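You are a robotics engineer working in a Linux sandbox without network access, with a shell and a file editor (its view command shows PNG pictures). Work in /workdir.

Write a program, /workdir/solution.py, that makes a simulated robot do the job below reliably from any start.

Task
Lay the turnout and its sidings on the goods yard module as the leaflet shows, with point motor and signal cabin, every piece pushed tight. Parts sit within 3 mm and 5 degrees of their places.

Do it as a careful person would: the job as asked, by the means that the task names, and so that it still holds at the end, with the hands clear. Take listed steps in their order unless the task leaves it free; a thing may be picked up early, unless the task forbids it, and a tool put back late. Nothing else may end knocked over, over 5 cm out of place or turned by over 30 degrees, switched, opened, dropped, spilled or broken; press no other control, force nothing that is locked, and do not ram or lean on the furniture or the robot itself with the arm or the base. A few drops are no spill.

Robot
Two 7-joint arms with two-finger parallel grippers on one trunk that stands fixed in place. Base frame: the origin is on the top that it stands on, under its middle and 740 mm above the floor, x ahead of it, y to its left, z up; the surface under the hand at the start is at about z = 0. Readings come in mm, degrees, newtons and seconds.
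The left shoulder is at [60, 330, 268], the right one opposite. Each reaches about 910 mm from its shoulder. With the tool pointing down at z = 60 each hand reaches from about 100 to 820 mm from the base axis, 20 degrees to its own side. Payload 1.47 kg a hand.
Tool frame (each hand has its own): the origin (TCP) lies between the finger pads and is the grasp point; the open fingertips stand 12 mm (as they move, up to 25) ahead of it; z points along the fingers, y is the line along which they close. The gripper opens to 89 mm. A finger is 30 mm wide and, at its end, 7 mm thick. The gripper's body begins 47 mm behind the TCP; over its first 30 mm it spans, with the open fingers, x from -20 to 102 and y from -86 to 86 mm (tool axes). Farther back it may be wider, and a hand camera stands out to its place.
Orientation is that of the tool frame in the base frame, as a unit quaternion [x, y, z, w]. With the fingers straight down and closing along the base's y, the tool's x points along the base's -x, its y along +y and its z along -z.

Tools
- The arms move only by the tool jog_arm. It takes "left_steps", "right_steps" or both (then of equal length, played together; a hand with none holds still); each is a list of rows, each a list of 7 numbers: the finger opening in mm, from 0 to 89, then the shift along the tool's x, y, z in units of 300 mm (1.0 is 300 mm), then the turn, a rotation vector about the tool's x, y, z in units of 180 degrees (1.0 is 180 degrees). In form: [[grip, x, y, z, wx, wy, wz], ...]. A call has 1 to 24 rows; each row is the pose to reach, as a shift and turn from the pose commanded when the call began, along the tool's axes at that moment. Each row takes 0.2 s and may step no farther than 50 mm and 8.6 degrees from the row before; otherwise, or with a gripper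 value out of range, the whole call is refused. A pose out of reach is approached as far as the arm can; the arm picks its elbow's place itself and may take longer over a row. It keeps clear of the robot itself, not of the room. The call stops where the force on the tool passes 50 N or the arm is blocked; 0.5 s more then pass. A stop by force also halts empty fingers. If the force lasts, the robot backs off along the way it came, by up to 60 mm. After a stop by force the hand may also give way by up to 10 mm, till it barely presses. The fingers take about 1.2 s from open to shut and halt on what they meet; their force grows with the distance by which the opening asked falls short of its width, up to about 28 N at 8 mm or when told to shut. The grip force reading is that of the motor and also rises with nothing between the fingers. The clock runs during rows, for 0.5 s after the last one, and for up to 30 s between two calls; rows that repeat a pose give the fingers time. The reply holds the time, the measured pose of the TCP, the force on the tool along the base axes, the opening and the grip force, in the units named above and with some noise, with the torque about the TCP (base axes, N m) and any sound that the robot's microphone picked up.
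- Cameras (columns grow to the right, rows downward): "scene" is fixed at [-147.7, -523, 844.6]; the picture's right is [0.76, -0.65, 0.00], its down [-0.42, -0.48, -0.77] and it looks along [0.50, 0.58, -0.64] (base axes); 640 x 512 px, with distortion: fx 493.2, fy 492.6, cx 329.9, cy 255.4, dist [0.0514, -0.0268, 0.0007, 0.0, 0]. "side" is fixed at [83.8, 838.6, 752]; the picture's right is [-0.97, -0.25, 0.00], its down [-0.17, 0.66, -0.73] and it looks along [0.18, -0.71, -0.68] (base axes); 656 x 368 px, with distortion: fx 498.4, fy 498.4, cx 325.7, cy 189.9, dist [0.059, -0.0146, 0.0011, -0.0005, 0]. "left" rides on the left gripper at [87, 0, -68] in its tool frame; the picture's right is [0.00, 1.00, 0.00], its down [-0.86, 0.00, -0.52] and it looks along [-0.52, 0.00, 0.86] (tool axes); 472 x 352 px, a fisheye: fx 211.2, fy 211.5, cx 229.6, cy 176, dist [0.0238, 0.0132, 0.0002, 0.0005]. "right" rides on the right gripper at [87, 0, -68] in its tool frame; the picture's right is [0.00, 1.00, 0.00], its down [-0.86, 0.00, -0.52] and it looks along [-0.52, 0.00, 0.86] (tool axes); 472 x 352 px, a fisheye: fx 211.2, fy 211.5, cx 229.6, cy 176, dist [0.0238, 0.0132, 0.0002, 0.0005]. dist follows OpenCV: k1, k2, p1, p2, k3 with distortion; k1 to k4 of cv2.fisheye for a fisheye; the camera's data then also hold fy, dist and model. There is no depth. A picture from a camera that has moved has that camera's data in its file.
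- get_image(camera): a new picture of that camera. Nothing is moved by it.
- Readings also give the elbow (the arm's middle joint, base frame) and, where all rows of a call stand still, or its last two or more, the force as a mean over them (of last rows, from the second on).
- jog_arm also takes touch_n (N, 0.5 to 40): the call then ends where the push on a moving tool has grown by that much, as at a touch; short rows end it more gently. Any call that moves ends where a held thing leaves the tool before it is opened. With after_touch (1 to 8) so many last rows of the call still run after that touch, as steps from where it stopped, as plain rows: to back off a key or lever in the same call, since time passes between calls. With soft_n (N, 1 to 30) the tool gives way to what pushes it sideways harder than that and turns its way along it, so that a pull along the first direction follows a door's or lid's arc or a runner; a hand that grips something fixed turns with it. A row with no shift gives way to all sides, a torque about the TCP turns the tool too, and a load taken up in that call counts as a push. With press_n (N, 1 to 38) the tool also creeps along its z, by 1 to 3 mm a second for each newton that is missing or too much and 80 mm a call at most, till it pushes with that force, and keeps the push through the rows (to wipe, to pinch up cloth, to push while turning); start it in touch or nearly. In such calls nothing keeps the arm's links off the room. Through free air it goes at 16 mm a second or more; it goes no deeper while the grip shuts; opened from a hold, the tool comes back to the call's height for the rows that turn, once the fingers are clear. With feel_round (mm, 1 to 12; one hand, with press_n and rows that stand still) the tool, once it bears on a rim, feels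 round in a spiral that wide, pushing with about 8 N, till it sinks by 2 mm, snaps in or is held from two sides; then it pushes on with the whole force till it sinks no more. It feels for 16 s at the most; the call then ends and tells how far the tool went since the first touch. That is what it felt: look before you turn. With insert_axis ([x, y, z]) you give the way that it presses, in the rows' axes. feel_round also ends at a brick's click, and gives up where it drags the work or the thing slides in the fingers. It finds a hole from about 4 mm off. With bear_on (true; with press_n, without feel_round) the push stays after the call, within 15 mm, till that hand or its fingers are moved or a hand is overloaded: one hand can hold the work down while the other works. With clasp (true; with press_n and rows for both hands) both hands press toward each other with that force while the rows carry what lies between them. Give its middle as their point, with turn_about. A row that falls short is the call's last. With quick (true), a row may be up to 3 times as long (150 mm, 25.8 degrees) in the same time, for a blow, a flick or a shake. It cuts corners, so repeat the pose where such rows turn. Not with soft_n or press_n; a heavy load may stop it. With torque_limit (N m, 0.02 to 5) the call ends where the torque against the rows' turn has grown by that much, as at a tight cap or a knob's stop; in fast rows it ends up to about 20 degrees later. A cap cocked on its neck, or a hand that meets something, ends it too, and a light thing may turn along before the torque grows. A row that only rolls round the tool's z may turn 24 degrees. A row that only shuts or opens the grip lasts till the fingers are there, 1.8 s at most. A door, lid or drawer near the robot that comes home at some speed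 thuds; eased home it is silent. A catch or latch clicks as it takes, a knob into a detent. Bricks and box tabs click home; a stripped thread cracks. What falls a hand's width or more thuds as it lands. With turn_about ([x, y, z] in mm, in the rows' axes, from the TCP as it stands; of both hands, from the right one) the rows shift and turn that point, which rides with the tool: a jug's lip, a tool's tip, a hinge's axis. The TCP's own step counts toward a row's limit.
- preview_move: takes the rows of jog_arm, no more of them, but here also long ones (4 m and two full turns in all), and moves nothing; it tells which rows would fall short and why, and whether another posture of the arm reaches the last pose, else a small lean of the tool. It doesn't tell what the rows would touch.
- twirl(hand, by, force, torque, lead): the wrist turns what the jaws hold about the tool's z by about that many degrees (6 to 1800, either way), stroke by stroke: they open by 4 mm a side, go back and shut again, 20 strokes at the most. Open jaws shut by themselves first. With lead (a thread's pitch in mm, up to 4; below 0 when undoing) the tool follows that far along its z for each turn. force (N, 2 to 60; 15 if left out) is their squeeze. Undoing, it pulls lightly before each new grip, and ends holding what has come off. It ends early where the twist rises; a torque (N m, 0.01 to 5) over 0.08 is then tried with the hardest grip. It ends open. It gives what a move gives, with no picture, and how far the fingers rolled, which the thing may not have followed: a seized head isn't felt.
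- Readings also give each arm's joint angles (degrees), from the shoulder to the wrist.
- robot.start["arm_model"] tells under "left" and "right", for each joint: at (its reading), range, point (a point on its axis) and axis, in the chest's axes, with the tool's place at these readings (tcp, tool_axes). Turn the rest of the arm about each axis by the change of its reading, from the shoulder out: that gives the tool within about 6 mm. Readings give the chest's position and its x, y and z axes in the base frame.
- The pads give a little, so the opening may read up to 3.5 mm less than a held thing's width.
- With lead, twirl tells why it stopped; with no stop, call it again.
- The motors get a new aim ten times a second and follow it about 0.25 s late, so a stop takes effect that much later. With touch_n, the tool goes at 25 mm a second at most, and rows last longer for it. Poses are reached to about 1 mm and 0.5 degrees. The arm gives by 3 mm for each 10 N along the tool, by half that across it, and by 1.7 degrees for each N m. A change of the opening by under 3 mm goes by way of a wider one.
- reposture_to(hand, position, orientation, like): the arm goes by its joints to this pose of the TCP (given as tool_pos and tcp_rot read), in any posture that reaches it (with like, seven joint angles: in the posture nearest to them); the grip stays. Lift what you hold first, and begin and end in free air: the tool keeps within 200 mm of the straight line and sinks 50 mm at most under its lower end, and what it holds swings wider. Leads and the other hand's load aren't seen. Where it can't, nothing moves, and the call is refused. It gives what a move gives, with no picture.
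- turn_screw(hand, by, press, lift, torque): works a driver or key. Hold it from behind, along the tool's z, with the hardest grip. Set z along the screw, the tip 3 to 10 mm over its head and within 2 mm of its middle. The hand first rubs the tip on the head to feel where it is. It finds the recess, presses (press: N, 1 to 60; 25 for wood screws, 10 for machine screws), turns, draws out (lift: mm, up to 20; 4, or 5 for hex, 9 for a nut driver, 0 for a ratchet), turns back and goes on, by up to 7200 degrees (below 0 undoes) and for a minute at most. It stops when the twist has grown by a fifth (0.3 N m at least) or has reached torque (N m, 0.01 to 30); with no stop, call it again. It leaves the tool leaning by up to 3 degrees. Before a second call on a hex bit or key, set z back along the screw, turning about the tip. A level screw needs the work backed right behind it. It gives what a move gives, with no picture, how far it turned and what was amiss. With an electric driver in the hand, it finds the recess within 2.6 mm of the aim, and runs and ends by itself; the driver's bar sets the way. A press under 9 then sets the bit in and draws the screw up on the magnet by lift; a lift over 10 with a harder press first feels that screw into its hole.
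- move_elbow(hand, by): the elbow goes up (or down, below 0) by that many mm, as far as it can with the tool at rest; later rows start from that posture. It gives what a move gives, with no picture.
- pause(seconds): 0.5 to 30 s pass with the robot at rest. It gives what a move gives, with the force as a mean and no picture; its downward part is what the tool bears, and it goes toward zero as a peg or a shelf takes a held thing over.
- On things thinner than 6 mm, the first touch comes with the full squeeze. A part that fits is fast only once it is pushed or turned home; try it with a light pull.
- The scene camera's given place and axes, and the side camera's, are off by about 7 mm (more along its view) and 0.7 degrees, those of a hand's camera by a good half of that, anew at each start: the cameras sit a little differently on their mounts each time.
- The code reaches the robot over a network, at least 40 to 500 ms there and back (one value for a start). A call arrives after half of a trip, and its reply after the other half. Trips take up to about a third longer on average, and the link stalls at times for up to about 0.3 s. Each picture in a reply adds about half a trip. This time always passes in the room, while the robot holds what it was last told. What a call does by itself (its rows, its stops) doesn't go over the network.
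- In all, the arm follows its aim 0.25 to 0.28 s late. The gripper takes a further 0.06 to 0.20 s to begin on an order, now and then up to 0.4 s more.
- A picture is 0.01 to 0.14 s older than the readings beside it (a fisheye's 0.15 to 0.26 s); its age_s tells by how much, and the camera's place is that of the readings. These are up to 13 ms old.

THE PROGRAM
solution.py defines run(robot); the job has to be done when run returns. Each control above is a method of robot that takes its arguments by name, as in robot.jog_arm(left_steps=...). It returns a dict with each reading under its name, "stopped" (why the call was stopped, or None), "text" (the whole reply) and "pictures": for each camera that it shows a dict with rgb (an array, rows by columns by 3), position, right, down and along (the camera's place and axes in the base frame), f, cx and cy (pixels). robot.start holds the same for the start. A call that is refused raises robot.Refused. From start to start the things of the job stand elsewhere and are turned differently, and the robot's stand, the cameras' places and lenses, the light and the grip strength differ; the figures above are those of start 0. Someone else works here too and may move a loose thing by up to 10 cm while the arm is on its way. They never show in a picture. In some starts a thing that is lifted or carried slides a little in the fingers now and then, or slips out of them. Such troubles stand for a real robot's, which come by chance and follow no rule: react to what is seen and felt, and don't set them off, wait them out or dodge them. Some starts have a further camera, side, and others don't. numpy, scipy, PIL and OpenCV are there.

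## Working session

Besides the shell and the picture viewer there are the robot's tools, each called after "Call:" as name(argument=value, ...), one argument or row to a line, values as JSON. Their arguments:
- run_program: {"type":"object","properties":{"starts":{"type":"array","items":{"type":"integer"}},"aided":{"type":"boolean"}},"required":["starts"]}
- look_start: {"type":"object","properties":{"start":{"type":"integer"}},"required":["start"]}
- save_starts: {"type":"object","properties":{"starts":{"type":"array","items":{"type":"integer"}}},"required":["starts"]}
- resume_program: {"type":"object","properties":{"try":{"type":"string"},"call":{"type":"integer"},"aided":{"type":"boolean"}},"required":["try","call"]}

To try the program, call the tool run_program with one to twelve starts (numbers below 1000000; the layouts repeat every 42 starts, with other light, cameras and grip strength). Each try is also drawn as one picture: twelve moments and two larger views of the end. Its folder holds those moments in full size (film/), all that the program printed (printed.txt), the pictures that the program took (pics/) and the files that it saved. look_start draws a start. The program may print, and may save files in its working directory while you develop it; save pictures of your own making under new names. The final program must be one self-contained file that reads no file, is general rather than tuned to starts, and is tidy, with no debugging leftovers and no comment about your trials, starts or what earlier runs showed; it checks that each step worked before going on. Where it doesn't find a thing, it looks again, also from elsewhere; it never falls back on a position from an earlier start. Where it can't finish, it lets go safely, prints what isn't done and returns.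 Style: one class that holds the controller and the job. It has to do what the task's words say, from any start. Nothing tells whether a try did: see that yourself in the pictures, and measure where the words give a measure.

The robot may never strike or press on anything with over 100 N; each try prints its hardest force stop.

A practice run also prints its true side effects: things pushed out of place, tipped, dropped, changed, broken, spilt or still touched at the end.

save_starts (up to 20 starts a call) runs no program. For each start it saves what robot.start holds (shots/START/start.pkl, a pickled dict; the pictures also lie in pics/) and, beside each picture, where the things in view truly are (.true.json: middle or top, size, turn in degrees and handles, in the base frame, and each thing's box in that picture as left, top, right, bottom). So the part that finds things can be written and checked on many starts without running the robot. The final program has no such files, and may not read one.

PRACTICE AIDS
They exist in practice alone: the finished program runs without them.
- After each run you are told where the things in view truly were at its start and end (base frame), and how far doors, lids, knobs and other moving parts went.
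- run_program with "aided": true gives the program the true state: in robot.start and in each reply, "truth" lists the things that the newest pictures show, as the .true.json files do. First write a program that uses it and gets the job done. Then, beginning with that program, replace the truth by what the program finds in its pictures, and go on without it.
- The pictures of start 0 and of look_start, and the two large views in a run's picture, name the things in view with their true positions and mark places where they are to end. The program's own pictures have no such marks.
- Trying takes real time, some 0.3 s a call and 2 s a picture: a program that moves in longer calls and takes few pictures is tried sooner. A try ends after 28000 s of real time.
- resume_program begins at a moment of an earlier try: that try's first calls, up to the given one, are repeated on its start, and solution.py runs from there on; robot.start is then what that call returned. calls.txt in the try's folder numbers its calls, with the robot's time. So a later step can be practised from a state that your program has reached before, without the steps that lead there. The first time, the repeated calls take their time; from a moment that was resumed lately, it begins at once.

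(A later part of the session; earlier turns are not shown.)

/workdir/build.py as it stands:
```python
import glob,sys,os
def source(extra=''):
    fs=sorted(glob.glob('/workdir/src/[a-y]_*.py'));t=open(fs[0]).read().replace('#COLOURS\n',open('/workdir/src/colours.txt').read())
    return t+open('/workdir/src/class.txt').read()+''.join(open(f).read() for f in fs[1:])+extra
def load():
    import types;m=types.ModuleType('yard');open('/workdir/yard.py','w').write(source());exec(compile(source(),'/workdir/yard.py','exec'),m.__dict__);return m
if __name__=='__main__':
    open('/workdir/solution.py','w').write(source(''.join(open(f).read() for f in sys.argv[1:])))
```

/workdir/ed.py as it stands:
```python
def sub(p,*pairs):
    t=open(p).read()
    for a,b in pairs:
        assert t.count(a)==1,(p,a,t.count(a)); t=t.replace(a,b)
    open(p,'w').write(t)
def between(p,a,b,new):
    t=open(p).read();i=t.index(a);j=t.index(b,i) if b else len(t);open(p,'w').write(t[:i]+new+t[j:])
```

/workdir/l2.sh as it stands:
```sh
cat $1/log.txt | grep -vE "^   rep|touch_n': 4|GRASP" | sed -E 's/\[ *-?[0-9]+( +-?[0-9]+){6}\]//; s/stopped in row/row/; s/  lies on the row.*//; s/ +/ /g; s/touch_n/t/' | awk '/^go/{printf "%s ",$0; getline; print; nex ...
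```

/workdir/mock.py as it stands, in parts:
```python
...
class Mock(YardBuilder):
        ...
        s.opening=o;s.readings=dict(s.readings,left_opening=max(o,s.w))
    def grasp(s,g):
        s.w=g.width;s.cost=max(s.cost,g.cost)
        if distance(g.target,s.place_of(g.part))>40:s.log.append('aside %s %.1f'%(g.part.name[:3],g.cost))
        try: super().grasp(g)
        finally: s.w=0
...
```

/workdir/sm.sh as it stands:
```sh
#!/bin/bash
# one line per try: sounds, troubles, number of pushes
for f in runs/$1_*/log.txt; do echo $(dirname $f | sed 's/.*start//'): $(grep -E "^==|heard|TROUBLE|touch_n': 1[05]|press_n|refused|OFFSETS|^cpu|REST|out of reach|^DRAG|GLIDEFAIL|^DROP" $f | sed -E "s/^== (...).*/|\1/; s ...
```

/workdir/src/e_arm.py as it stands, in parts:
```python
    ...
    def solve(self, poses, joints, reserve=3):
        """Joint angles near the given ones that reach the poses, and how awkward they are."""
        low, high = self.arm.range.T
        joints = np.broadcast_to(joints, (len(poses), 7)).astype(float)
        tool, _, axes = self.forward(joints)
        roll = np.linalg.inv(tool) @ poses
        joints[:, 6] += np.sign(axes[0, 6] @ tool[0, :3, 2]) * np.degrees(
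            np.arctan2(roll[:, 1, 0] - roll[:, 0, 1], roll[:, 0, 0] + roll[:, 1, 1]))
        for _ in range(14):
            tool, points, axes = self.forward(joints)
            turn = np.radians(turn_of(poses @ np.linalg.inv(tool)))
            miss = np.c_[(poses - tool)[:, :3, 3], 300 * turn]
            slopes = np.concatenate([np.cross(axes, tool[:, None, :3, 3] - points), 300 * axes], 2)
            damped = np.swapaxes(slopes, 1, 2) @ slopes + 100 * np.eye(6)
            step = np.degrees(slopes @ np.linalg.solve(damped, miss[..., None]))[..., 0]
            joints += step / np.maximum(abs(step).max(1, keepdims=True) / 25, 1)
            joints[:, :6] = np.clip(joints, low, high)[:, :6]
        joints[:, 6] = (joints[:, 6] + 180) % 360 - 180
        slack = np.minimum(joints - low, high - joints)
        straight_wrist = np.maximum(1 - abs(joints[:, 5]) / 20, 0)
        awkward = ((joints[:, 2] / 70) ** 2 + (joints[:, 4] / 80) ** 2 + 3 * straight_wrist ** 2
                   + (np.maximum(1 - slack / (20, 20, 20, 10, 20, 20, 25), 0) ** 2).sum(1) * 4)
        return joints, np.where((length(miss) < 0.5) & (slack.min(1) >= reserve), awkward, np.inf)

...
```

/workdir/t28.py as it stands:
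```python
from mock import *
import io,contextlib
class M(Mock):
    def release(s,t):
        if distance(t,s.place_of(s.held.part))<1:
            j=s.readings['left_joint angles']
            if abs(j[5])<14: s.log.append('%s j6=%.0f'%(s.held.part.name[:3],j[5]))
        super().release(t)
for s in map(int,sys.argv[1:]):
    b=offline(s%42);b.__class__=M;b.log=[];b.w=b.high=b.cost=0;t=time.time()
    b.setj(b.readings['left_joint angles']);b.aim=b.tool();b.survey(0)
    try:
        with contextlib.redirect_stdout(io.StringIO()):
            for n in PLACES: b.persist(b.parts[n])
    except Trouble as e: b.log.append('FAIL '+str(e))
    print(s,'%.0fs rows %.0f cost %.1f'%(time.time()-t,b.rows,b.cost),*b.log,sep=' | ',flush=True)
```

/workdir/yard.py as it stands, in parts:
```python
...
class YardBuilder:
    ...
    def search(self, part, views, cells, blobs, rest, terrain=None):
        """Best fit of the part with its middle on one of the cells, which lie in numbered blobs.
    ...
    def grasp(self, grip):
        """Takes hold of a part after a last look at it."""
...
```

Call:
run_program(
  starts=[64,67,49,51,128,56],
)

```text
start 64: the program ran to its end; ended at 808 s after 392 calls; force stops 0; side effects: none; picture: runs/039_start64/film.png
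truly, at the start (base frame, mm): feeder track section middle [208.0, 248.0, 10.0], turned -22.0 degrees; turnout section middle [294.0, 225.0, 9.0], turned 4.0 degrees; level crossing section middle [197.0, 136.0, 9.0], turned 6.0 degrees; red buffer stop middle [121.0, 100.0, 13.0], turned 35.0 degrees; curved track section middle [272.0, -4.0, 9.0], turned 9.0 degrees; concrete buffer stop middle [274.0, -133.0, 14.0], turned 21.0 degrees; point motor middle [102.0, 230.0, 9.0], turned 105.0 degrees; signal cabin middle [120.0, -36.0, 23.0], turned 55.0 degrees; goods yard leaflet middle [577.0, 110.0, 133.0], turned -89.0 degrees; swab tube middle [387.0, 541.0, 43.0], turned -90.0 degrees; rail cleaner bottle middle [387.0, 602.0, 48.0], turned -90.0 degrees; oil bottle middle [387.0, 486.0, 36.0], turned -90.0 degrees; grey cleaning caddy middle [137.0, 565.0, 12.0], turned -90.0 degrees; red polishing cloth middle [428.0, 771.0, 21.0]; pier footing middle [315.0, -262.0, 11.0], turned -91.0 degrees; stone abutment middle [200.0, -264.0, 31.0], turned 94.0 degrees
truly, at the end (base frame, mm): feeder track section middle [406.0, 329.0, 22.0], turned 0.0 degrees; turnout section middle [392.0, 178.0, 21.0], turned 0.0 degrees; level crossing section middle [406.0, 31.0, 21.0], turned 0.0 degrees; red buffer stop middle [406.0, -20.0, 25.0], turned 0.0 degrees; curved track section middle [370.0, -11.0, 21.0], turned 0.0 degrees; concrete buffer stop middle [362.0, -104.0, 26.0], turned 0.0 degrees; point motor middle [433.0, 278.0, 21.0], turned -90.0 degrees; signal cabin middle [358.0, 323.0, 35.0], turned -90.0 degrees; oil bottle middle [387.0, 486.0, 36.0], turned -90.0 degrees; swab tube middle [387.0, 541.0, 43.0], turned -90.0 degrees; rail cleaner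 bottle middle [387.0, 602.0, 48.0], turned -90.0 degrees; grey cleaning caddy middle [137.0, 565.0, 12.0], turned -90.0 degrees; goods yard leaflet middle [577.0, 110.0, 133.0], turned -89.0 degrees; red polishing cloth middle [428.0, 771.0, 21.0]
Looking again: the curve slipped out of the fingers.
The goods yard is laid.

start 67: the program ran to its end; ended at 815 s after 387 calls; force stops 0; side effects: none; picture: runs/039_start67/film.png
truly, at the start (base frame, mm): feeder track section middle [244.0, 384.0, 10.0], turned 6.0 degrees; turnout section middle [320.0, 322.0, 9.0], turned 10.0 degrees; level crossing section middle [203.0, 205.0, 9.0], turned -17.0 degrees; red buffer stop middle [245.0, 108.0, 13.0], turned -15.0 degrees; curved track section middle [347.0, 71.0, 9.0], turned 20.0 degrees; concrete buffer stop middle [219.0, -12.0, 14.0], turned 13.0 degrees; point motor middle [209.0, 293.0, 9.0], turned -165.0 degrees; signal cabin middle [170.0, 407.0, 23.0], turned 168.0 degrees; oil bottle middle [437.0, 586.0, 36.0], turned -90.0 degrees; swab tube middle [437.0, 641.0, 43.0], turned -90.0 degrees; rail cleaner bottle middle [437.0, 702.0, 48.0], turned -90.0 degrees; goods yard leaflet middle [636.0, 144.0, 133.0], turned -90.0 degrees; pier footing middle [365.0, -162.0, 11.0], turned -91.0 degrees; stone abutment middle [250.0, -164.0, 31.0], turned 94.0 degrees; grey cleaning caddy middle [187.0, 665.0, 12.0], turned -90.0 degrees; pier footing middle [365.0, -224.0, 11.0], turned -91.0 degrees
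truly, at the end (base frame, mm): feeder track section middle [456.0, 429.0, 22.0], turned 0.0 degrees; turnout section middle [442.0, 278.0, 21.0], turned 0.0 degrees; level crossing section middle [455.0, 131.0, 21.0], turned 0.0 degrees; red buffer stop middle [455.0, 80.0, 25.0], turned 0.0 degrees; curved track section middle [420.0, 89.0, 21.0], turned 0.0 degrees; concrete buffer stop middle [411.0, -4.0, 26.0], turned 0.0 degrees; point motor middle [483.0, 378.0, 21.0], turned -90.0 degrees; signal cabin middle [408.0, 423.0, 35.0], turned -90.0 degrees; oil bottle middle [437.0, 586.0, 36.0], turned -90.0 degrees; swab tube middle [437.0, 641.0, 43.0], turned -90.0 degrees; rail cleaner bottle middle [437.0, 702.0, 48.0], turned -90.0 degrees; grey cleaning caddy middle [187.0, 665.0, 12.0], turned -90.0 degrees; red polishing cloth middle [478.0, 871.0, 21.0]; goods yard leaflet middle [636.0, 144.0, 133.0], turned -90.0 degrees
Looking again: the fingers did not get down to the feeder.
The goods yard is laid.

start 49: the program ran to its end; ended at 638 s after 346 calls; force stops 0; side effects: none; picture: runs/039_start49/film.png
truly, at the start (base frame, mm): feeder track section middle [240.0, 365.0, 10.0], turned -6.0 degrees; turnout section middle [330.0, 208.0, 9.0], turned 9.0 degrees; level crossing section middle [239.0, 91.0, 9.0], turned -13.0 degrees; red buffer stop middle [201.0, -5.0, 13.0], turned 38.0 degrees; curved track section middle [304.0, -26.0, 9.0], turned 5.0 degrees; concrete buffer stop middle [130.0, 19.0, 14.0], turned 15.0 degrees; point motor middle [154.0, 179.0, 9.0], turned -3.0 degrees; signal cabin middle [232.0, 240.0, 23.0], turned -52.0 degrees; oil bottle middle [437.0, 486.0, 36.0], turned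 -90.0 degrees; swab tube middle [437.0, 541.0, 43.0], turned -90.0 degrees; rail cleaner bottle middle [437.0, 602.0, 48.0], turned -90.0 degrees; goods yard leaflet middle [650.0, 67.0, 133.0], turned -98.0 degrees; grey cleaning caddy middle [187.0, 565.0, 12.0], turned -90.0 degrees; pier footing middle [365.0, -263.0, 11.0], turned -91.0 degrees; stone abutment middle [250.0, -264.0, 31.0], turned 94.0 degrees
truly, at the end (base frame, mm): feeder track section middle [456.0, 329.0, 22.0], turned 0.0 degrees; turnout section middle [442.0, 178.0, 21.0], turned 0.0 degrees; level crossing section middle [456.0, 31.0, 21.0], turned 0.0 degrees; red buffer stop middle [455.0, -20.0, 25.0], turned 0.0 degrees; curved track section middle [420.0, -11.0, 21.0], turned 0.0 degrees; concrete buffer stop middle [411.0, -104.0, 26.0], turned 0.0 degrees; point motor middle [483.0, 278.0, 21.0], turned -90.0 degrees; signal cabin middle [408.0, 322.0, 35.0], turned -90.0 degrees; oil bottle middle [437.0, 486.0, 36.0], turned -90.0 degrees; swab tube middle [437.0, 541.0, 43.0], turned -90.0 degrees; rail cleaner bottle middle [437.0, 602.0, 48.0], turned -90.0 degrees; grey cleaning caddy middle [187.0, 565.0, 12.0], turned -90.0 degrees; goods yard leaflet middle [650.0, 67.0, 133.0], turned -98.0 degrees; red polishing cloth middle [478.0, 770.0, 21.0]
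Looking again: the signal cabin is not where it was.
The goods yard is laid.

start 51: the program ran to its end; ended at 593 s after 318 calls; force stops 0; side effects: none; picture: runs/039_start51/film.png
truly, at the start (base frame, mm): feeder track section middle [221.0, 499.0, 10.0], turned 11.0 degrees; turnout section middle [330.0, 348.0, 9.0], turned -8.0 degrees; level crossing section middle [218.0, 286.0, 9.0], turned 26.0 degrees; red buffer stop middle [226.0, 113.0, 13.0], turned 24.0 degrees; curved track section middle [322.0, 93.0, 9.0], turned -20.0 degrees; concrete buffer stop middle [173.0, 58.0, 14.0], turned 3.0 degrees; point motor middle [326.0, 539.0, 9.0], turned -179.0 degrees; signal cabin middle [151.0, 453.0, 23.0], turned -91.0 degrees; goods yard leaflet middle [614.0, 210.0, 133.0], turned -92.0 degrees; oil bottle middle [437.0, 636.0, 36.0], turned -90.0 degrees; pier footing middle [365.0, -112.0, 11.0], turned -91.0 degrees; swab tube middle [437.0, 691.0, 43.0], turned -90.0 degrees; stone abutment middle [250.0, -114.0, 31.0], turned 94.0 degrees; pier footing middle [365.0, -174.0, 11.0], turned -91.0 degrees; girder span middle [297.0, -165.0, 8.0], turned -92.0 degrees; rail cleaner bottle middle [437.0, 752.0, 48.0], turned -90.0 degrees
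truly, at the end (base frame, mm): feeder track section middle [456.0, 479.0, 22.0], turned 0.0 degrees; turnout section middle [442.0, 328.0, 21.0], turned 0.0 degrees; level crossing section middle [456.0, 181.0, 21.0], turned 0.0 degrees; red buffer stop middle [456.0, 130.0, 25.0], turned 0.0 degrees; curved track section middle [420.0, 139.0, 21.0], turned 0.0 degrees; concrete buffer stop middle [412.0, 46.0, 26.0], turned 0.0 degrees; point motor middle [483.0, 428.0, 21.0], turned -90.0 degrees; signal cabin middle [408.0, 473.0, 35.0], turned -90.0 degrees; goods yard leaflet middle [614.0, 210.0, 133.0], turned -92.0 degrees; oil bottle middle [437.0, 636.0, 36.0], turned -90.0 degrees; swab tube middle [437.0, 691.0, 43.0], turned -90.0 degrees; rail cleaner bottle middle [437.0, 752.0, 48.0], turned -90.0 degrees; grey cleaning caddy middle [187.0, 715.0, 12.0], turned -90.0 degrees
The goods yard is laid.

start 128: the program ran to its end; ended at 571 s after 315 calls; force stops 0; side effects: none; picture: runs/039_start128/film.png
truly, at the start (base frame, mm): feeder track section middle [209.0, 311.0, 10.0], turned -4.0 degrees; turnout section middle [289.0, 190.0, 9.0], turned 3.0 degrees; level crossing section middle [226.0, 145.0, 9.0], turned 1.0 degrees; red buffer stop middle [225.0, 61.0, 13.0], turned 11.0 degrees; curved track section middle [281.0, -63.0, 9.0], turned -14.0 degrees; concrete buffer stop middle [124.0, -68.0, 14.0], turned 8.0 degrees; point motor middle [164.0, 167.0, 9.0], turned 91.0 degrees; signal cabin middle [274.0, 379.0, 23.0], turned -55.0 degrees; oil bottle middle [387.0, 486.0, 36.0], turned -90.0 degrees; swab tube middle [387.0, 541.0, 43.0], turned -90.0 degrees; rail cleaner bottle middle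 [387.0, 602.0, 48.0], turned -90.0 degrees; goods yard leaflet middle [603.0, 188.0, 133.0], turned -94.0 degrees; pier footing middle [315.0, -262.0, 11.0], turned -91.0 degrees; grey cleaning caddy middle [137.0, 565.0, 12.0], turned -90.0 degrees; stone abutment middle [200.0, -264.0, 31.0], turned 94.0 degrees
truly, at the end (base frame, mm): feeder track section middle [406.0, 329.0, 22.0], turned 0.0 degrees; turnout section middle [392.0, 178.0, 21.0], turned 0.0 degrees; level crossing section middle [405.0, 31.0, 21.0], turned 0.0 degrees; red buffer stop middle [405.0, -20.0, 25.0], turned 0.0 degrees; curved track section middle [369.0, -11.0, 21.0], turned 0.0 degrees; concrete buffer stop middle [361.0, -104.0, 26.0], turned 0.0 degrees; point motor middle [433.0, 278.0, 21.0], turned -90.0 degrees; signal cabin middle [358.0, 323.0, 35.0], turned -90.0 degrees; oil bottle middle [387.0, 486.0, 36.0], turned -90.0 degrees; swab tube middle [387.0, 541.0, 43.0], turned -90.0 degrees; rail cleaner bottle middle [387.0, 602.0, 48.0], turned -90.0 degrees; goods yard leaflet middle [603.0, 188.0, 133.0], turned -94.0 degrees; grey cleaning caddy middle [137.0, 565.0, 12.0], turned -90.0 degrees; red polishing cloth middle [428.0, 771.0, 21.0]
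The goods yard is laid.

start 56: the program ran to its end; ended at 793 s after 350 calls; force stops 0; side effects: none; picture: runs/039_start56/film.png
truly, at the start (base frame, mm): feeder track section middle [241.0, 341.0, 10.0], turned 0.0 degrees; turnout section middle [312.0, 197.0, 9.0], turned 4.0 degrees; level crossing section middle [197.0, 85.0, 9.0], turned -6.0 degrees; red buffer stop middle [258.0, -57.0, 13.0], turned -26.0 degrees; curved track section middle [349.0, -95.0, 9.0], turned -4.0 degrees; concrete buffer stop middle [178.0, -93.0, 14.0], turned -27.0 degrees; point motor middle [184.0, 7.0, 9.0], turned -174.0 degrees; signal cabin middle [178.0, 278.0, 23.0], turned 158.0 degrees; swab tube middle [437.0, 541.0, 43.0], turned -90.0 degrees; oil bottle middle [437.0, 486.0, 36.0], turned -90.0 degrees; rail cleaner bottle middle [437.0, 602.0, 48.0], turned -90.0 degrees; pier footing middle [365.0, -263.0, 11.0], turned -91.0 degrees; stone abutment middle [250.0, -264.0, 31.0], turned 94.0 degrees; goods yard leaflet middle [623.0, 191.0, 133.0], turned -89.0 degrees; pier footing middle [365.0, -324.0, 11.0], turned -91.0 degrees; girder span middle [297.0, -315.0, 8.0], turned -92.0 degrees
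truly, at the end (base frame, mm): feeder track section middle [456.0, 329.0, 22.0], turned 0.0 degrees; turnout section middle [442.0, 178.0, 21.0], turned 0.0 degrees; level crossing section middle [456.0, 31.0, 21.0], turned 0.0 degrees; red buffer stop middle [456.0, -20.0, 25.0], turned 0.0 degrees; curved track section middle [420.0, -11.0, 21.0], turned 0.0 degrees; concrete buffer stop middle [412.0, -104.0, 26.0], turned 0.0 degrees; point motor middle [483.0, 278.0, 21.0], turned -90.0 degrees; signal cabin middle [408.0, 323.0, 35.0], turned -90.0 degrees; oil bottle middle [437.0, 486.0, 36.0], turned -90.0 degrees; swab tube middle [437.0, 541.0, 43.0], turned -90.0 degrees; rail cleaner bottle middle [437.0, 602.0, 48.0], turned -90.0 degrees; goods yard leaflet middle [623.0, 191.0, 133.0], turned -89.0 degrees; grey cleaning caddy middle [187.0, 565.0, 12.0], turned -90.0 degrees; red polishing cloth middle [478.0, 770.0, 21.0]
Looking again: found no place from which to look at the signal cabin.
The goods yard is laid.
```

```bash
cd /workdir && ./sm.sh 039; f() { n=$(grep -n "TROUBLE" runs/039_start$1/log.txt | head -1 | cut -d: -f1); sed -n "$((n-$2)),$((n+$3))p" runs/039_start$1/log.txt | sed -E 's/ +/ /g; s/ lies on the row.*//' | cut -c1-230; }; echo; f 67 12 0; grep FOUND runs/039_start67/log.txt | cut -c1-260; echo; f 56 14 3; echo; f 49 5 0;  grep FOUND runs/039_start49/log.txt | cut -c1-260
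```

```text
128: |fee s |tur s |lev s |red s |cur x s |con s |poi s |sig s |ins OFFSETS [0.8 0.2 0.2] [1.2 0.5 0.5] [0.1 0. 0.2] [0.1 0. 0.2] cpu 238 294
49: |fee s |tur s |lev s |red s |cur s |con s |poi s |sig T(signal cabin is not where it) |sig r s |ins OFFSETS [0.5 0. 0.3] [0.7 0.2 0.6] [0.5 0. 0.3] [0.3 0.1 0.2] cpu 130 323
51: |fee s |tur x s |lev s |red s |cur s |con s |poi GLIDEFAIL s |sig GLIDEFAIL s |ins OFFSETS [0.4 0.4 0.3] [0.4 0.6 0.3] [0.2 0.3 0.3] [0.2 0.3 0.5] cpu 118 294
56: |fee s |tur s |lev s |red s |cur x s |con s |poi GLIDEFAIL s |sig T(found no place from which to) |sig r r x s |ins OFFSETS [0.3 0.4 0.2] [0.1 0. 0.3] [0. 0.3 0. ] [0.2 0.5 0.2] cpu 225 297
64: |fee s |tur s |lev s |red s |cur T(curve slipped out of the fin) |cur r s |con s |poi r GLIDEFAIL REF s |sig r s |ins OFFSETS [0.6 0.5 0.3] [0.8 0.6 0.4] [0.2 0.2 0.1] [0.2 0.1 0.3] cpu 349 330
67: |fee T(fingers did not get down to ) |fee r r s |tur s |lev s |red s |cur s |con s |poi r s |sig s |ins OFFSETS [0.4 0.1 0.3] [0.5 0.1 0.2] [0.8 0.2 0.1] [0.2 0.4 0.1] cpu 220 309

FOUND board [439.8 217.6] -0.0 fee(244.1 383.6 5.4) tur(320.4 323.7 10.4) lev(201.7 204.6 -17.7) red(245.3 107.7 -13.4) cur(347.1 70.9 21.4) con(219.2 -11.1 12.6) poi(207.9 293.2 -75.7) sig(170.8 407.7 -102.8)
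== feeder
 rep 74 [281.8, 380.0, 107.1] 0.0 [-35 -46 27 172 25 52 149] F [0.9, 0.0, -0.4] o 88.8 
 rep 78 [334.5, 292.9, 89.3] 1.0 [ 7 -24 1 166 1 39 97] F [-0.5, 0.4, 0.4] o 88.8 
 fit fee [13, 14] q2.44 s13055 d [ 0.4 -0.4 0. ] [0. 0. 0.8]
 fit fee [13, 14] q1.46 s7878 d [-0.9 -1.4 0. ] [0. 0. 0.7]
GRASP fee(244.6 383.3 6.2) yaw 96 lean 30 w22.0 o31.0 cost3.0 [ 0. -31.6 12.6] to [455.8 432.1]
 jog 88 [334.4, 293.2, 89.3] [ 0.1 0.1 -0.4] [ 7 -24 1 166 1 39 97] F [0.5, -0.1, 0.0] o 30.7 
 rep 93 [244.2, 384.4, 91.8] 3.0 [ -38 -30 -5 170 25 61 -142] F [0.1, 0.0, 0.0] o 30.7 
 fit fee [15] q2.49 s4805 d [-5.2 -1.5 0. ] [ 0. 0. 10.9]
 jog 96 [238.7, 382.7, 71.5] [ 0.1 0.3 -0.4] [ -39 -32 -6 176 29 54 -138] F [-0.6, -0.4, 0.7] o 30.7 
 jog 99 {'touch_n': 4} [239.5, 382.2, 46.8] [ 0.9 -0.2 14.9] [ -36 -24 -7 176 34 47 -142] F [-0.4, -0.2, 2.1] o 30.7 ["stopped in row 11
TROUBLE the fingers did not get down to the feeder
FOUND board [439.8 217.6] -0.0 fee(244.1 383.6 5.4) tur(320.4 323.7 10.4) lev(201.7 204.6 -17.7) red(245.3 107.7 -13.4) cur(347.1 70.9 21.4) con(219.2 -11.1 12.6) poi(207.9 293.2 -75.7) sig(170.8 407.7 -102.8)
FOUND board [439.8 217.6] -0.0 fee(238.9 381.2 17.5) tur(278.5 297.8 18.1) lev(202.7 204.5 -16.5) red(245.4 107.4 -14.6) cur(347.3 69.6 21.0) con(219.4 -11.6 13.0) poi(208.1 293.1 -75.1) sig(170.8 407.6 -103.0)

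 jog 531 [183.2, 5.2, 69.9] [-0.8 0.1 -0.9] [126 -17 -58 174 21 -15 -39] F [0.0, 0.0, -1.0] o 50.7 
 jog 535 {'touch_n': 4} [183.7, 5.2, 30.7] [-0.3 0.1 -0.1] [ 173 -20 -107 173 16 -29 -40] F [-0.5, -0.5, 1.1] o 50.7 
 jog 537 [183.6, 5.3, 30.8] [-0.4 0.2 0. ] [ 173 -20 -107 173 16 -29 -40] F [0.4, 0.7, 0.9] o 42.0 
GLIDEFAIL
 jog 539 [184.4, 5.0, 71.6] [ 0.4 -0.1 0.8] [122 -16 -55 175 16 -14 -36] F [0.3, -0.5, -0.6] o 42.0 
 rep 542 [484.0, 277.3, 71.1] 1.0 [ 17 5 2 158 37 -16 -20] F [0.2, 0.3, -0.9] o 42.0 
 jog 543 [484.8, 278.1, 65.1] [0.2 0. 0.3] [ 14 7 3 158 33 -17 -17] F [-0.8, 0.4, 0.5] o 42.0 
 jog 545 {'touch_n': 3} [483.9, 277.8, 51.8] [-0.7 -0.3 -0. ] [ 11 10 6 159 27 -20 -12] F [-0.2, -0.4, -0.1] o 42.0 
 jog 548 {'touch_n': 10} [484.6, 278.0, 43.9] [ 0. -0.1 8.1] [ 9 12 7 159 25 -22 -10] F [0.3, 0.9, -0.7] o 42.0 ['heard: snap', "stopped in row 13
 jog 550 [484.9, 278.0, 43.9] [ 0.3 -0.1 1.5] [ 9 12 6 158 25 -21 -11] F [0.4, -0.1, 2.3] o 42.0 
 jog 551 [484.9, 277.9, 41.7] [ 0.3 -0.2 -0.7] [ 9 12 6 158 25 -21 -10] F [0.5, -0.1, -0.9] o 51.2 
 jog 554 [484.0, 279.1, 101.6] [-0.6 1. -0.8] [-57 21 84 145 92 -31 -79] F [0.8, -0.8, -0.3] o 51.2 
 fit poi [46] q2.47 s2441 d [-0.7 0. 0. ] [0. 0. 0.4] off [-0.4 -0.1 0. ] 0.4
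== signal cabin
TROUBLE found no place from which to look at the signal cabin
 jog 581 [484.1, 279.0, 101.4] [-0.5 0.9 -1. ] [-56 21 83 145 92 -31 -80] F [0.1, 0.4, 0.2] o 56.4 
 jog 582 [484.9, 278.6, 129.7] [ 0.3 0.5 -0.3] [-64 23 93 141 102 -35 -92] F [0.5, -0.6, 1.1] o 56.4 
 jog 584 [484.9, 278.6, 129.8] [ 0.3 0.5 -0.2] [-64 24 93 141 102 -35 -92] F [-0.3, -0.9, 0.0] o 88.8 

== signal cabin
 rep 511 [180.0, 134.5, 88.7] 0.0 [ 42 -20 25 160 0 57 154] F [0.0, -0.5, 0.4] o 51.0 
 rep 514 [320.4, 211.7, 114.1] 0.0 [ 24 -26 0 162 0 44 145] F [-0.2, 0.2, 0.1] o 51.0 
 fit sig [47, 48] q-2.96 s-16592 d [-0.2 0.1 0. ] [ 0. 0. -2.]
 fit sig [47, 48] q-2.96 s-16600 d [ 0.2 -0. 0. ] [ 0. 0. -2.]
TROUBLE the signal cabin is not where it was
FOUND board [440.1 117.4] -0.01 fee(240.7 365.4 -5.3) tur(330.5 209.3 9.5) lev(239.6 90.6 -12.9) red(200.5 -4.6 37.1) cur(303.7 -26.1 5.5) con(130.0 18.8 12.0) poi(154.3 178.6 87.2) sig(232.9 240.3 37.5)
FOUND board [440.1 117.4] -0.01 sig(253.1 327.5 35.8)
```

```bash
cd /workdir && python - <<'E'
import glob,re,numpy as np,pickle
st=pickle.load(open('shots/0/start.pkl','rb'));print(st['arm_model']['left']['range'])
R=[]
for f in sorted(glob.glob('runs/03[3-9]*/log.txt')):
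    prev=None
    for l in open(f):
        m=re.search(r'^\s+(jog|rep) \d+ .*?(\[[-0-9., ]+,[-0-9., ]+\]).*\[ *(-?\d+(?: +-?\d+){6})\]',l)
        if not m: continue
        p=np.array(eval(m.group(2)));j=np.array(m.group(3).split(),float)
        if m.group(1)=='jog' and prev is not None and 15<np.linalg.norm(p-prev[0])<70 and abs(p-prev[0])[:2].max()<12:
            R.append((prev[1][5],prev[1][3],abs(j-prev[1])[2]))
        prev=p,j
R=np.array(R)
for lo,hi in((-90,-25),(-25,-10),(-10,0),(0,10),(10,20),(20,30),(30,50),(50,130)):
    a=R[(R[:,0]>=lo)&(R[:,0]<hi)]
    if len(a): print(lo,hi,len(a),np.percentile(a[:,2],[50,75,90,100]))
E
```

```text
[[-175.0, 175.0], [-116.0, 118.0], [-175.0, 175.0], [-3.0, 181.0], [-175.0, 175.0], [-95.0, 178.0], [-175.0, 175.0]]
-90 -25 7 [10.  23.  36.4 52. ]
-25 -10 10 [10.  45.  75.3 78. ]
-10 0 5 [16.  25.  38.8 48. ]
0 10 18 [ 4.5  7.  21.1 61. ]
10 20 16 [ 1.    3.25  9.5  16.  ]
20 30 211 [ 0.  1.  2. 10.]
30 50 1365 [ 0.  1.  1. 13.]
50 130 494 [1. 1. 2. 7.]
```

```bash
cd /workdir && export OMP_NUM_THREADS=1; python - <<'E'
from ed import sub
sub('src/e_arm.py',
("np.maximum(1 - abs(joints[:, 5]) / 20, 0)","np.clip(1 - joints[:, 5] / 20, 0, 1)"))
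sub('t28.py',("if abs(j[5])<14:","if j[5]<14:"),("    def release(","""    def grasp(s,g):
        super().grasp(g);j=s.readings['left_joint angles']
        if j[5]<14: s.log.append('pick %s j6=%.0f c%.1f'%(g.part.name[:3],j[5],g.cost))
    def release("""))
E
python build.py tail.py; (timeout 560 python t28.py 14 7 9 25 1 3 & timeout 560 python t28.py 22 2 4 6; wait) 2>&1 | cut -c1-250
```

```text
14 | 53s rows 199 cost 5.5
7 | 49s rows 128 cost 5.2 | poi j6=11
22 | 149s rows 199 cost 11.8 | aside poi 11.8 | poi j6=3 | sig j6=8
9 | 79s rows 198 cost 5.3 | aside poi 5.3
25 | 75s rows 167 cost 6.4 | aside poi 6.4
2 | 148s rows 163 cost 7.6 | poi j6=2
1 | 72s rows 144 cost 5.2 | aside poi 5.0
4 | 43s rows 177 cost 5.2 | poi j6=6
3 | 42s rows 182 cost 5.2 | poi j6=9
6 | 120s rows 168 cost 8.2 | poi j6=11
```

```bash
cd /workdir && export OMP_NUM_THREADS=1; ls shots | tr '\n' ' '; ls shots/3 shots/3/pics; python - <<'E'
import json,glob
j=json.load(open(glob.glob('/workdir/shots/3/pics/*scene*true.json')[0]))
print(type(j), list(j)[:5] if isinstance(j,dict) else j[0])
print(json.dumps(j)[:600])
E
```

```text
0 1 10 11 12 13 14 15 16 17 18 19 2 20 21 22 23 24 25 26 27 28 29 3 4 5 6 7 8 9 shots/3:
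pics
start.pkl

shots/3/pics:
000_left.json
000_left.png
000_left.true.json
000_right.json
000_right.png
000_right.true.json
000_scene.json
000_scene.png
000_scene.true.json
000_side.json
000_side.png
000_side.true.json
<class 'dict'> ['time_s', 'things']
{"time_s": 0.0, "things": [{"name": "feeder track section", "centre": [126.0, 498.0, 10.0], "size": [22.0, 20.0, 71.0], "yaw": -27.0, "tilt": 90, "foot_top_z": [0.0, 20.0], "box": [395, 297, 411, 327]}, {"name": "turnout section", "centre": [323.0, 453.0, 9.0], "size": [49.0, 18.0, 245.0], "yaw": 5.0, "tilt": 90, "foot_top_z": [0.0, 18.0], "box": [265, 272, 313, 362]}, {"name": "level crossing section", "centre": [215.0, 332.0, 9.0], "size": [22.0, 18.0, 63.0], "yaw": -13.0, "tilt": 90, "foot_top_z": [0.0, 18.0], "box": [329, 256, 341, 279]}, {"name": "red buffer stop", "centre": [250.0, 208.0
```

```bash
cd /workdir && export OMP_NUM_THREADS=1; python - <<'E'
import json,glob,cv2,numpy as np
tiles=[]
for s in range(30):
    best=None
    for cam in('scene','side','left'):
        try: j=json.load(open(f'shots/{s}/pics/000_{cam}.true.json'))
        except: continue
        for t in j['things']:
            if 'goods yard leaflet' in t['name']:
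                l,tp,r,b=t['box'];a=(r-l)*(b-tp)
                if not best or a>best[0]: best=a,cam,t['box']
    if not best: continue
    im=cv2.imread(f'shots/{s}/pics/000_{best[1]}.png');l,tp,r,b=best[2]
    c=cv2.resize(im[max(tp,0):b,max(l,0):r],(250,250),interpolation=cv2.INTER_CUBIC);cv2.putText(c,f'{s}{best[1]}',(2,14),0,.5,(0,0,255));tiles.append(c)
while len(tiles)%6: tiles.append(tiles[0]*0)
cv2.imwrite('v/leaflets.png',np.vstack([np.hstack(tiles[i:i+6]) for i in range(0,len(tiles),6)]));print(len(tiles))
E
```

```text
24
```

View /workdir/v/leaflets.png

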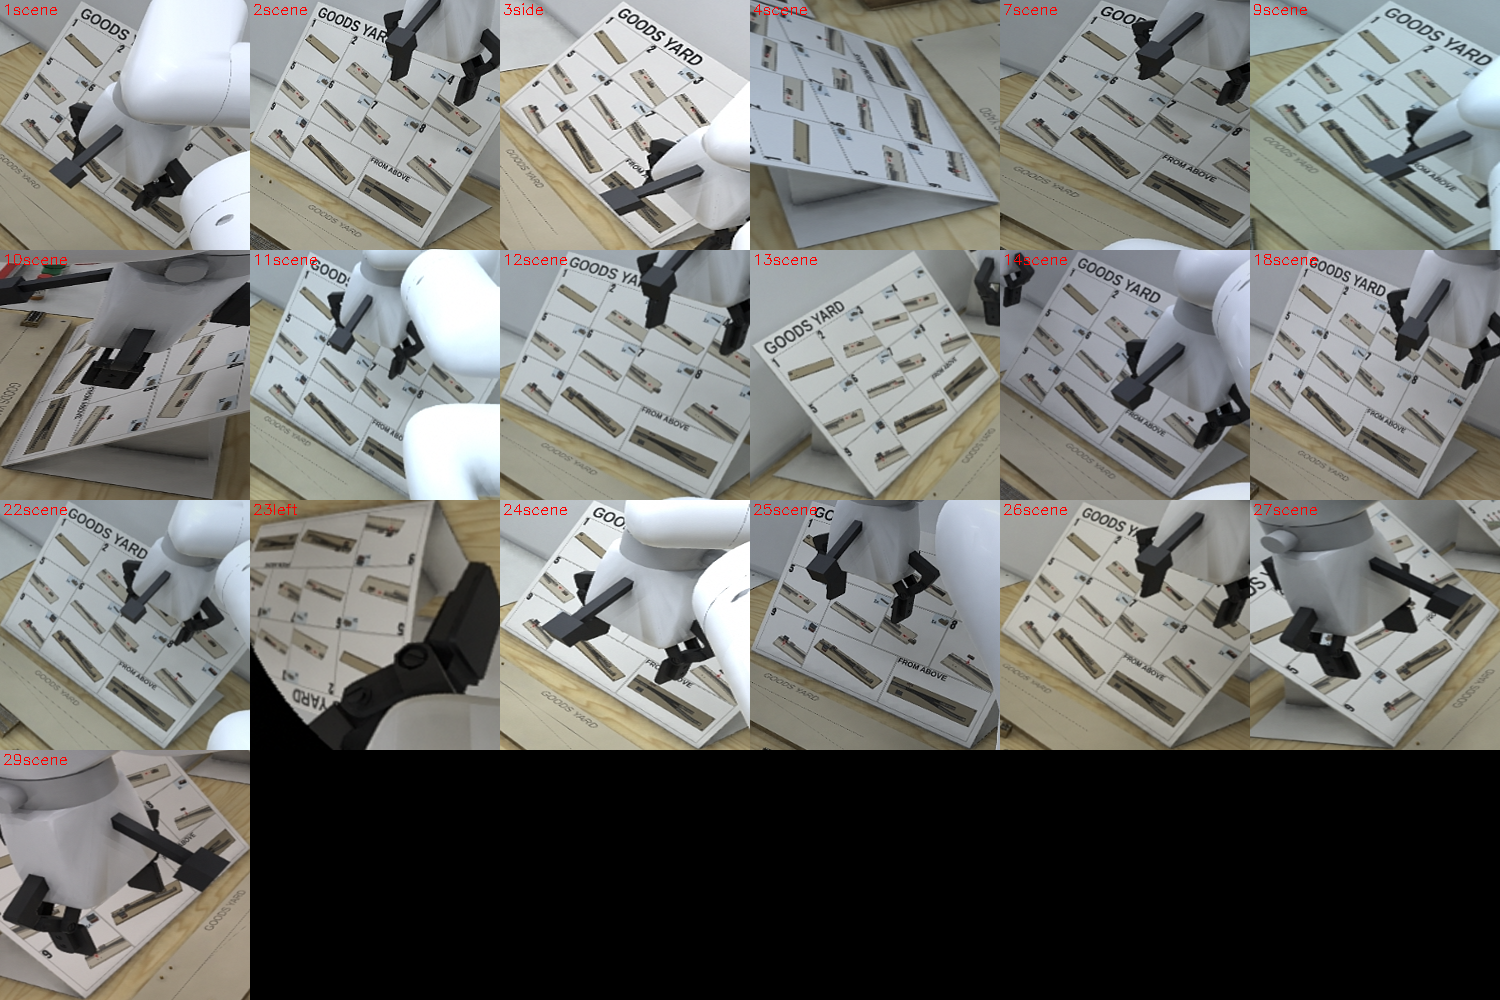

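```bash
cd /workdir && python build.py dev.py
```

```text
(no output)
```

Call:
run_program(
  starts=[85,88,89,94,97,102],
)

```text
start 85: the program ran to its end; ended at 699 s after 333 calls; force stops 0; side effects: none; picture: runs/040_start85/film.png
truly, at the start (base frame, mm): feeder track section middle [259.0, 499.0, 10.0], turned -16.0 degrees; turnout section middle [335.0, 371.0, 9.0], turned -3.0 degrees; level crossing section middle [239.0, 275.0, 9.0], turned 29.0 degrees; red buffer stop middle [238.0, 174.0, 13.0], turned 4.0 degrees; curved track section middle [330.0, 123.0, 9.0], turned 11.0 degrees; concrete buffer stop middle [312.0, -29.0, 14.0], turned -29.0 degrees; point motor middle [244.0, 407.0, 9.0], turned -67.0 degrees; signal cabin middle [176.0, 435.0, 23.0], turned 32.0 degrees; pier footing middle [365.0, -112.0, 11.0], turned -91.0 degrees; stone abutment middle [250.0, -114.0, 31.0], turned 94.0 degrees; grey cleaning caddy middle [187.0, 715.0, 12.0], turned -90.0 degrees; goods yard leaflet middle [659.0, 191.0, 133.0], turned -87.0 degrees; pier footing middle [365.0, -174.0, 11.0], turned -91.0 degrees; girder span middle [297.0, -165.0, 8.0], turned -92.0 degrees; pier footing middle [365.0, -236.0, 11.0], turned -93.0 degrees
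truly, at the end (base frame, mm): feeder track section middle [456.0, 479.0, 22.0], turned 0.0 degrees; turnout section middle [442.0, 328.0, 21.0], turned 0.0 degrees; level crossing section middle [456.0, 181.0, 21.0], turned 0.0 degrees; red buffer stop middle [456.0, 130.0, 25.0], turned 0.0 degrees; curved track section middle [421.0, 139.0, 21.0], turned 0.0 degrees; concrete buffer stop middle [412.0, 46.0, 26.0], turned 0.0 degrees; point motor middle [483.0, 428.0, 21.0], turned -90.0 degrees; signal cabin middle [408.0, 473.0, 35.0], turned -90.0 degrees; oil bottle middle [437.0, 636.0, 36.0], turned -90.0 degrees; swab tube middle [437.0, 691.0, 43.0], turned -90.0 degrees; rail cleaner bottle middle [437.0, 752.0, 48.0], turned -90.0 degrees; grey cleaning caddy middle [187.0, 715.0, 12.0], turned -90.0 degrees; red polishing cloth middle [477.0, 921.0, 21.0]; goods yard leaflet middle [659.0, 191.0, 133.0], turned -87.0 degrees
The goods yard is laid.

start 88: the program ran to its end; ended at 1519 s after 737 calls; force stops 2, the hardest at 55 N; side effects: none; picture: runs/040_start88/film.png
truly, at the start (base frame, mm): feeder track section middle [209.0, 432.0, 10.0], turned 22.0 degrees; turnout section middle [326.0, 415.0, 9.0], turned 5.0 degrees; level crossing section middle [253.0, 255.0, 9.0], turned -22.0 degrees; red buffer stop middle [249.0, 140.0, 13.0], turned -27.0 degrees; curved track section middle [335.0, 171.0, 9.0], turned 6.0 degrees; concrete buffer stop middle [124.0, 158.0, 14.0], turned 27.0 degrees; point motor middle [222.0, 348.0, 9.0], turned 110.0 degrees; signal cabin middle [127.0, 458.0, 23.0], turned -17.0 degrees; grey cleaning caddy middle [187.0, 715.0, 12.0], turned -90.0 degrees; pier footing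 middle [365.0, -112.0, 11.0], turned -91.0 degrees; stone abutment middle [250.0, -114.0, 31.0], turned 94.0 degrees; swab tube middle [437.0, 691.0, 43.0], turned -90.0 degrees; goods yard leaflet middle [629.0, 202.0, 133.0], turned -93.0 degrees; rail cleaner bottle middle [437.0, 752.0, 48.0], turned -90.0 degrees; pier footing middle [365.0, -174.0, 11.0], turned -91.0 degrees; oil bottle middle [437.0, 636.0, 36.0], turned -90.0 degrees
truly, at the end (base frame, mm): feeder track section middle [456.0, 479.0, 22.0], turned 0.0 degrees; turnout section middle [442.0, 328.0, 21.0], turned 0.0 degrees; level crossing section middle [455.0, 181.0, 21.0], turned 0.0 degrees; red buffer stop middle [455.0, 130.0, 25.0], turned 0.0 degrees; curved track section middle [420.0, 139.0, 21.0], turned 0.0 degrees; concrete buffer stop middle [411.0, 46.0, 26.0], turned 0.0 degrees; point motor middle [483.0, 428.0, 21.0], turned -90.0 degrees; signal cabin middle [408.0, 473.0, 35.0], turned -90.0 degrees; oil bottle middle [437.0, 636.0, 36.0], turned -90.0 degrees; swab tube middle [437.0, 691.0, 43.0], turned -90.0 degrees; rail cleaner bottle middle [437.0, 752.0, 48.0], turned -90.0 degrees; grey cleaning caddy middle [187.0, 715.0, 12.0], turned -90.0 degrees; goods yard leaflet middle [629.0, 202.0, 133.0], turned -93.0 degrees; red polishing cloth middle [477.0, 921.0, 21.0]
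Looking again: the fingers did not close on the feeder as expected.
Looking again: the curve slipped out of the fingers.
Looking again: the curve slipped out of the fingers.
Looking again: the curve is not where it was.
Looking again: the curve is not where it was.
Looking again: found no way to the curve.
Looking again: found no way to the curve.
Looking again: the curve is not where it was.
Looking again: the curve slipped out of the fingers.
The goods yard is laid.

start 89: the program ran to its end; ended at 792 s after 414 calls; force stops 0; side effects: none; picture: runs/040_start89/film.png
truly, at the start (base frame, mm): feeder track section middle [136.0, 635.0, 10.0], turned -9.0 degrees; turnout section middle [325.0, 585.0, 9.0], turned -5.0 degrees; level crossing section middle [247.0, 443.0, 9.0], turned 25.0 degrees; red buffer stop middle [238.0, 342.0, 13.0], turned -29.0 degrees; curved track section middle [322.0, 317.0, 9.0], turned 21.0 degrees; concrete buffer stop middle [184.0, 264.0, 14.0], turned -35.0 degrees; point motor middle [206.0, 622.0, 9.0], turned -61.0 degrees; signal cabin middle [213.0, 529.0, 23.0], turned 12.0 degrees; pier footing middle [365.0, 26.0, 11.0], turned -91.0 degrees; pier footing middle [365.0, 88.0, 11.0], turned -91.0 degrees; stone abutment middle [250.0, 86.0, 31.0], turned 94.0 degrees; pier footing middle [365.0, -36.0, 11.0], turned -93.0 degrees; girder span middle [297.0, 35.0, 8.0], turned -92.0 degrees; pier cap middle [365.0, -99.0, 9.0], turned -87.0 degrees; grey cleaning caddy middle [187.0, 915.0, 12.0], turned -90.0 degrees; girder span middle [297.0, -93.0, 8.0], turned -92.0 degrees
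truly, at the end (base frame, mm): feeder track section middle [456.0, 679.0, 22.0], turned 0.0 degrees; turnout section middle [442.0, 528.0, 21.0], turned 0.0 degrees; level crossing section middle [456.0, 381.0, 21.0], turned 0.0 degrees; red buffer stop middle [456.0, 330.0, 25.0], turned 0.0 degrees; curved track section middle [420.0, 339.0, 21.0], turned 0.0 degrees; concrete buffer stop middle [411.0, 246.0, 26.0], turned 0.0 degrees; point motor middle [482.0, 628.0, 21.0], turned -90.0 degrees; signal cabin middle [408.0, 673.0, 35.0], turned -90.0 degrees; oil bottle middle [437.0, 836.0, 36.0], turned -90.0 degrees; swab tube middle [437.0, 891.0, 43.0], turned -90.0 degrees; goods yard leaflet middle [641.0, 354.0, 133.0], turned -90.0 degrees; rail cleaner bottle middle [437.0, 952.0, 48.0], turned -90.0 degrees; grey cleaning caddy middle [187.0, 915.0, 12.0], turned -90.0 degrees
Looking again: a part has been moved.
Looking again: the signal cabin slipped out of the fingers.
The goods yard is laid.

start 94: the program ran to its end; ended at 662 s after 354 calls; force stops 0; side effects: none; picture: runs/040_start94/film.png
truly, at the start (base frame, mm): feeder track section middle [206.0, 334.0, 10.0], turned 1.0 degrees; turnout section middle [269.0, 280.0, 9.0], turned 0.0 degrees; level crossing section middle [214.0, 100.0, 9.0], turned 28.0 degrees; red buffer stop middle [158.0, -15.0, 13.0], turned -32.0 degrees; curved track section middle [275.0, -26.0, 9.0], turned 13.0 degrees; concrete buffer stop middle [305.0, -162.0, 14.0], turned -23.0 degrees; point motor middle [306.0, 99.0, 9.0], turned 75.0 degrees; signal cabin middle [168.0, 192.0, 23.0], turned -172.0 degrees; goods yard leaflet middle [564.0, 181.0, 133.0],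 turned -88.0 degrees; oil bottle middle [387.0, 486.0, 36.0], turned -90.0 degrees; swab tube middle [387.0, 541.0, 43.0], turned -90.0 degrees; rail cleaner bottle middle [387.0, 602.0, 48.0], turned -90.0 degrees; red polishing cloth middle [428.0, 771.0, 21.0]; grey cleaning caddy middle [137.0, 565.0, 12.0], turned -90.0 degrees; pier footing middle [315.0, -262.0, 11.0], turned -91.0 degrees
truly, at the end (base frame, mm): feeder track section middle [406.0, 329.0, 22.0], turned 0.0 degrees; turnout section middle [392.0, 178.0, 21.0], turned 0.0 degrees; level crossing section middle [406.0, 31.0, 21.0], turned 0.0 degrees; red buffer stop middle [406.0, -20.0, 25.0], turned 0.0 degrees; curved track section middle [370.0, -11.0, 21.0], turned 0.0 degrees; concrete buffer stop middle [362.0, -104.0, 26.0], turned 0.0 degrees; point motor middle [433.0, 278.0, 21.0], turned -90.0 degrees; signal cabin middle [358.0, 323.0, 35.0], turned -90.0 degrees; oil bottle middle [387.0, 486.0, 36.0], turned -90.0 degrees; swab tube middle [387.0, 541.0, 43.0], turned -90.0 degrees; rail cleaner bottle middle [387.0, 602.0, 48.0], turned -90.0 degrees; goods yard leaflet middle [564.0, 181.0, 133.0], turned -88.0 degrees; grey cleaning caddy middle [137.0, 565.0, 12.0], turned -90.0 degrees; red polishing cloth middle [428.0, 771.0, 21.0]
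Looking again: the fingers did not close on the curve as expected.
The goods yard is laid.

start 97: the program ran to its end; ended at 637 s after 309 calls; force stops 0; side effects: none; picture: runs/040_start97/film.png
truly, at the start (base frame, mm): feeder track section middle [254.0, 511.0, 10.0], turned -3.0 degrees; turnout section middle [330.0, 477.0, 9.0], turned -7.0 degrees; level crossing section middle [213.0, 351.0, 9.0], turned -20.0 degrees; red buffer stop middle [244.0, 207.0, 13.0], turned 30.0 degrees; curved track section middle [344.0, 184.0, 9.0], turned 3.0 degrees; concrete buffer stop middle [246.0, 135.0, 14.0], turned -9.0 degrees; point motor middle [142.0, 553.0, 9.0], turned -62.0 degrees; signal cabin middle [184.0, 201.0, 23.0], turned -93.0 degrees; pier footing middle [365.0, -13.0, 11.0], turned -91.0 degrees; pier footing middle [365.0, -74.0, 11.0], turned -91.0 degrees; pier footing middle [365.0, -137.0, 11.0], turned -93.0 degrees; girder span middle [297.0, -65.0, 8.0], turned -92.0 degrees; stone abutment middle [250.0, -14.0, 31.0], turned 94.0 degrees; pier cap middle [365.0, -199.0, 9.0], turned -87.0 degrees; viaduct leaflet middle [684.0, -257.0, 133.0], turned -90.0 degrees; grey cleaning caddy middle [187.0, 815.0, 12.0], turned -90.0 degrees
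truly, at the end (base frame, mm): feeder track section middle [456.0, 579.0, 22.0], turned 0.0 degrees; turnout section middle [442.0, 428.0, 21.0], turned 0.0 degrees; level crossing section middle [456.0, 281.0, 21.0], turned 0.0 degrees; red buffer stop middle [456.0, 230.0, 25.0], turned 0.0 degrees; curved track section middle [420.0, 239.0, 21.0], turned 0.0 degrees; concrete buffer stop middle [412.0, 146.0, 26.0], turned 0.0 degrees; point motor middle [483.0, 528.0, 21.0], turned -90.0 degrees; signal cabin middle [408.0, 573.0, 35.0], turned -90.0 degrees; oil bottle middle [437.0, 736.0, 36.0], turned -90.0 degrees; swab tube middle [437.0, 791.0, 43.0], turned -90.0 degrees; rail cleaner bottle middle [437.0, 852.0, 48.0], turned -90.0 degrees; grey cleaning caddy middle [187.0, 815.0, 12.0], turned -90.0 degrees; goods yard leaflet middle [668.0, 330.0, 133.0], turned -92.0 degrees; red polishing cloth middle [478.0, 1020.0, 21.0]
The goods yard is laid.

start 102: the program ran to its end; ended at 732 s after 334 calls; force stops 0; side effects: none; picture: runs/040_start102/film.png
truly, at the start (base frame, mm): feeder track section middle [191.0, 317.0, 10.0], turned -7.0 degrees; turnout section middle [330.0, 336.0, 9.0], turned 6.0 degrees; level crossing section middle [206.0, 195.0, 9.0], turned 10.0 degrees; red buffer stop middle [245.0, 66.0, 13.0], turned 40.0 degrees; curved track section middle [350.0, 25.0, 9.0], turned 0.0 degrees; concrete buffer stop middle [299.0, -115.0, 14.0], turned 32.0 degrees; point motor middle [332.0, 155.0, 9.0], turned 4.0 degrees; signal cabin middle [137.0, 64.0, 23.0], turned -105.0 degrees; swab tube middle [437.0, 591.0, 43.0], turned -90.0 degrees; oil bottle middle [437.0, 536.0, 36.0],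 turned -90.0 degrees; rail cleaner bottle middle [437.0, 652.0, 48.0], turned -90.0 degrees; grey cleaning caddy middle [187.0, 615.0, 12.0], turned -90.0 degrees; goods yard leaflet middle [653.0, 203.0, 133.0], turned -95.0 degrees; pier footing middle [365.0, -212.0, 11.0], turned -91.0 degrees; red polishing cloth middle [478.0, 821.0, 21.0]; stone abutment middle [250.0, -214.0, 31.0], turned 94.0 degrees
truly, at the end (base frame, mm): feeder track section middle [456.0, 379.0, 22.0], turned 0.0 degrees; turnout section middle [442.0, 228.0, 21.0], turned 0.0 degrees; level crossing section middle [456.0, 81.0, 21.0], turned 0.0 degrees; red buffer stop middle [456.0, 30.0, 25.0], turned 0.0 degrees; curved track section middle [420.0, 39.0, 21.0], turned 0.0 degrees; concrete buffer stop middle [411.0, -54.0, 26.0], turned 0.0 degrees; point motor middle [483.0, 328.0, 21.0], turned -90.0 degrees; signal cabin middle [408.0, 373.0, 35.0], turned -90.0 degrees; oil bottle middle [437.0, 536.0, 36.0], turned -90.0 degrees; swab tube middle [437.0, 591.0, 43.0], turned -90.0 degrees; rail cleaner bottle middle [437.0, 652.0, 48.0], turned -90.0 degrees; goods yard leaflet middle [653.0, 203.0, 133.0], turned -95.0 degrees; grey cleaning caddy middle [187.0, 615.0, 12.0], turned -90.0 degrees; red polishing cloth middle [478.0, 821.0, 21.0]
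The goods yard is laid.
```

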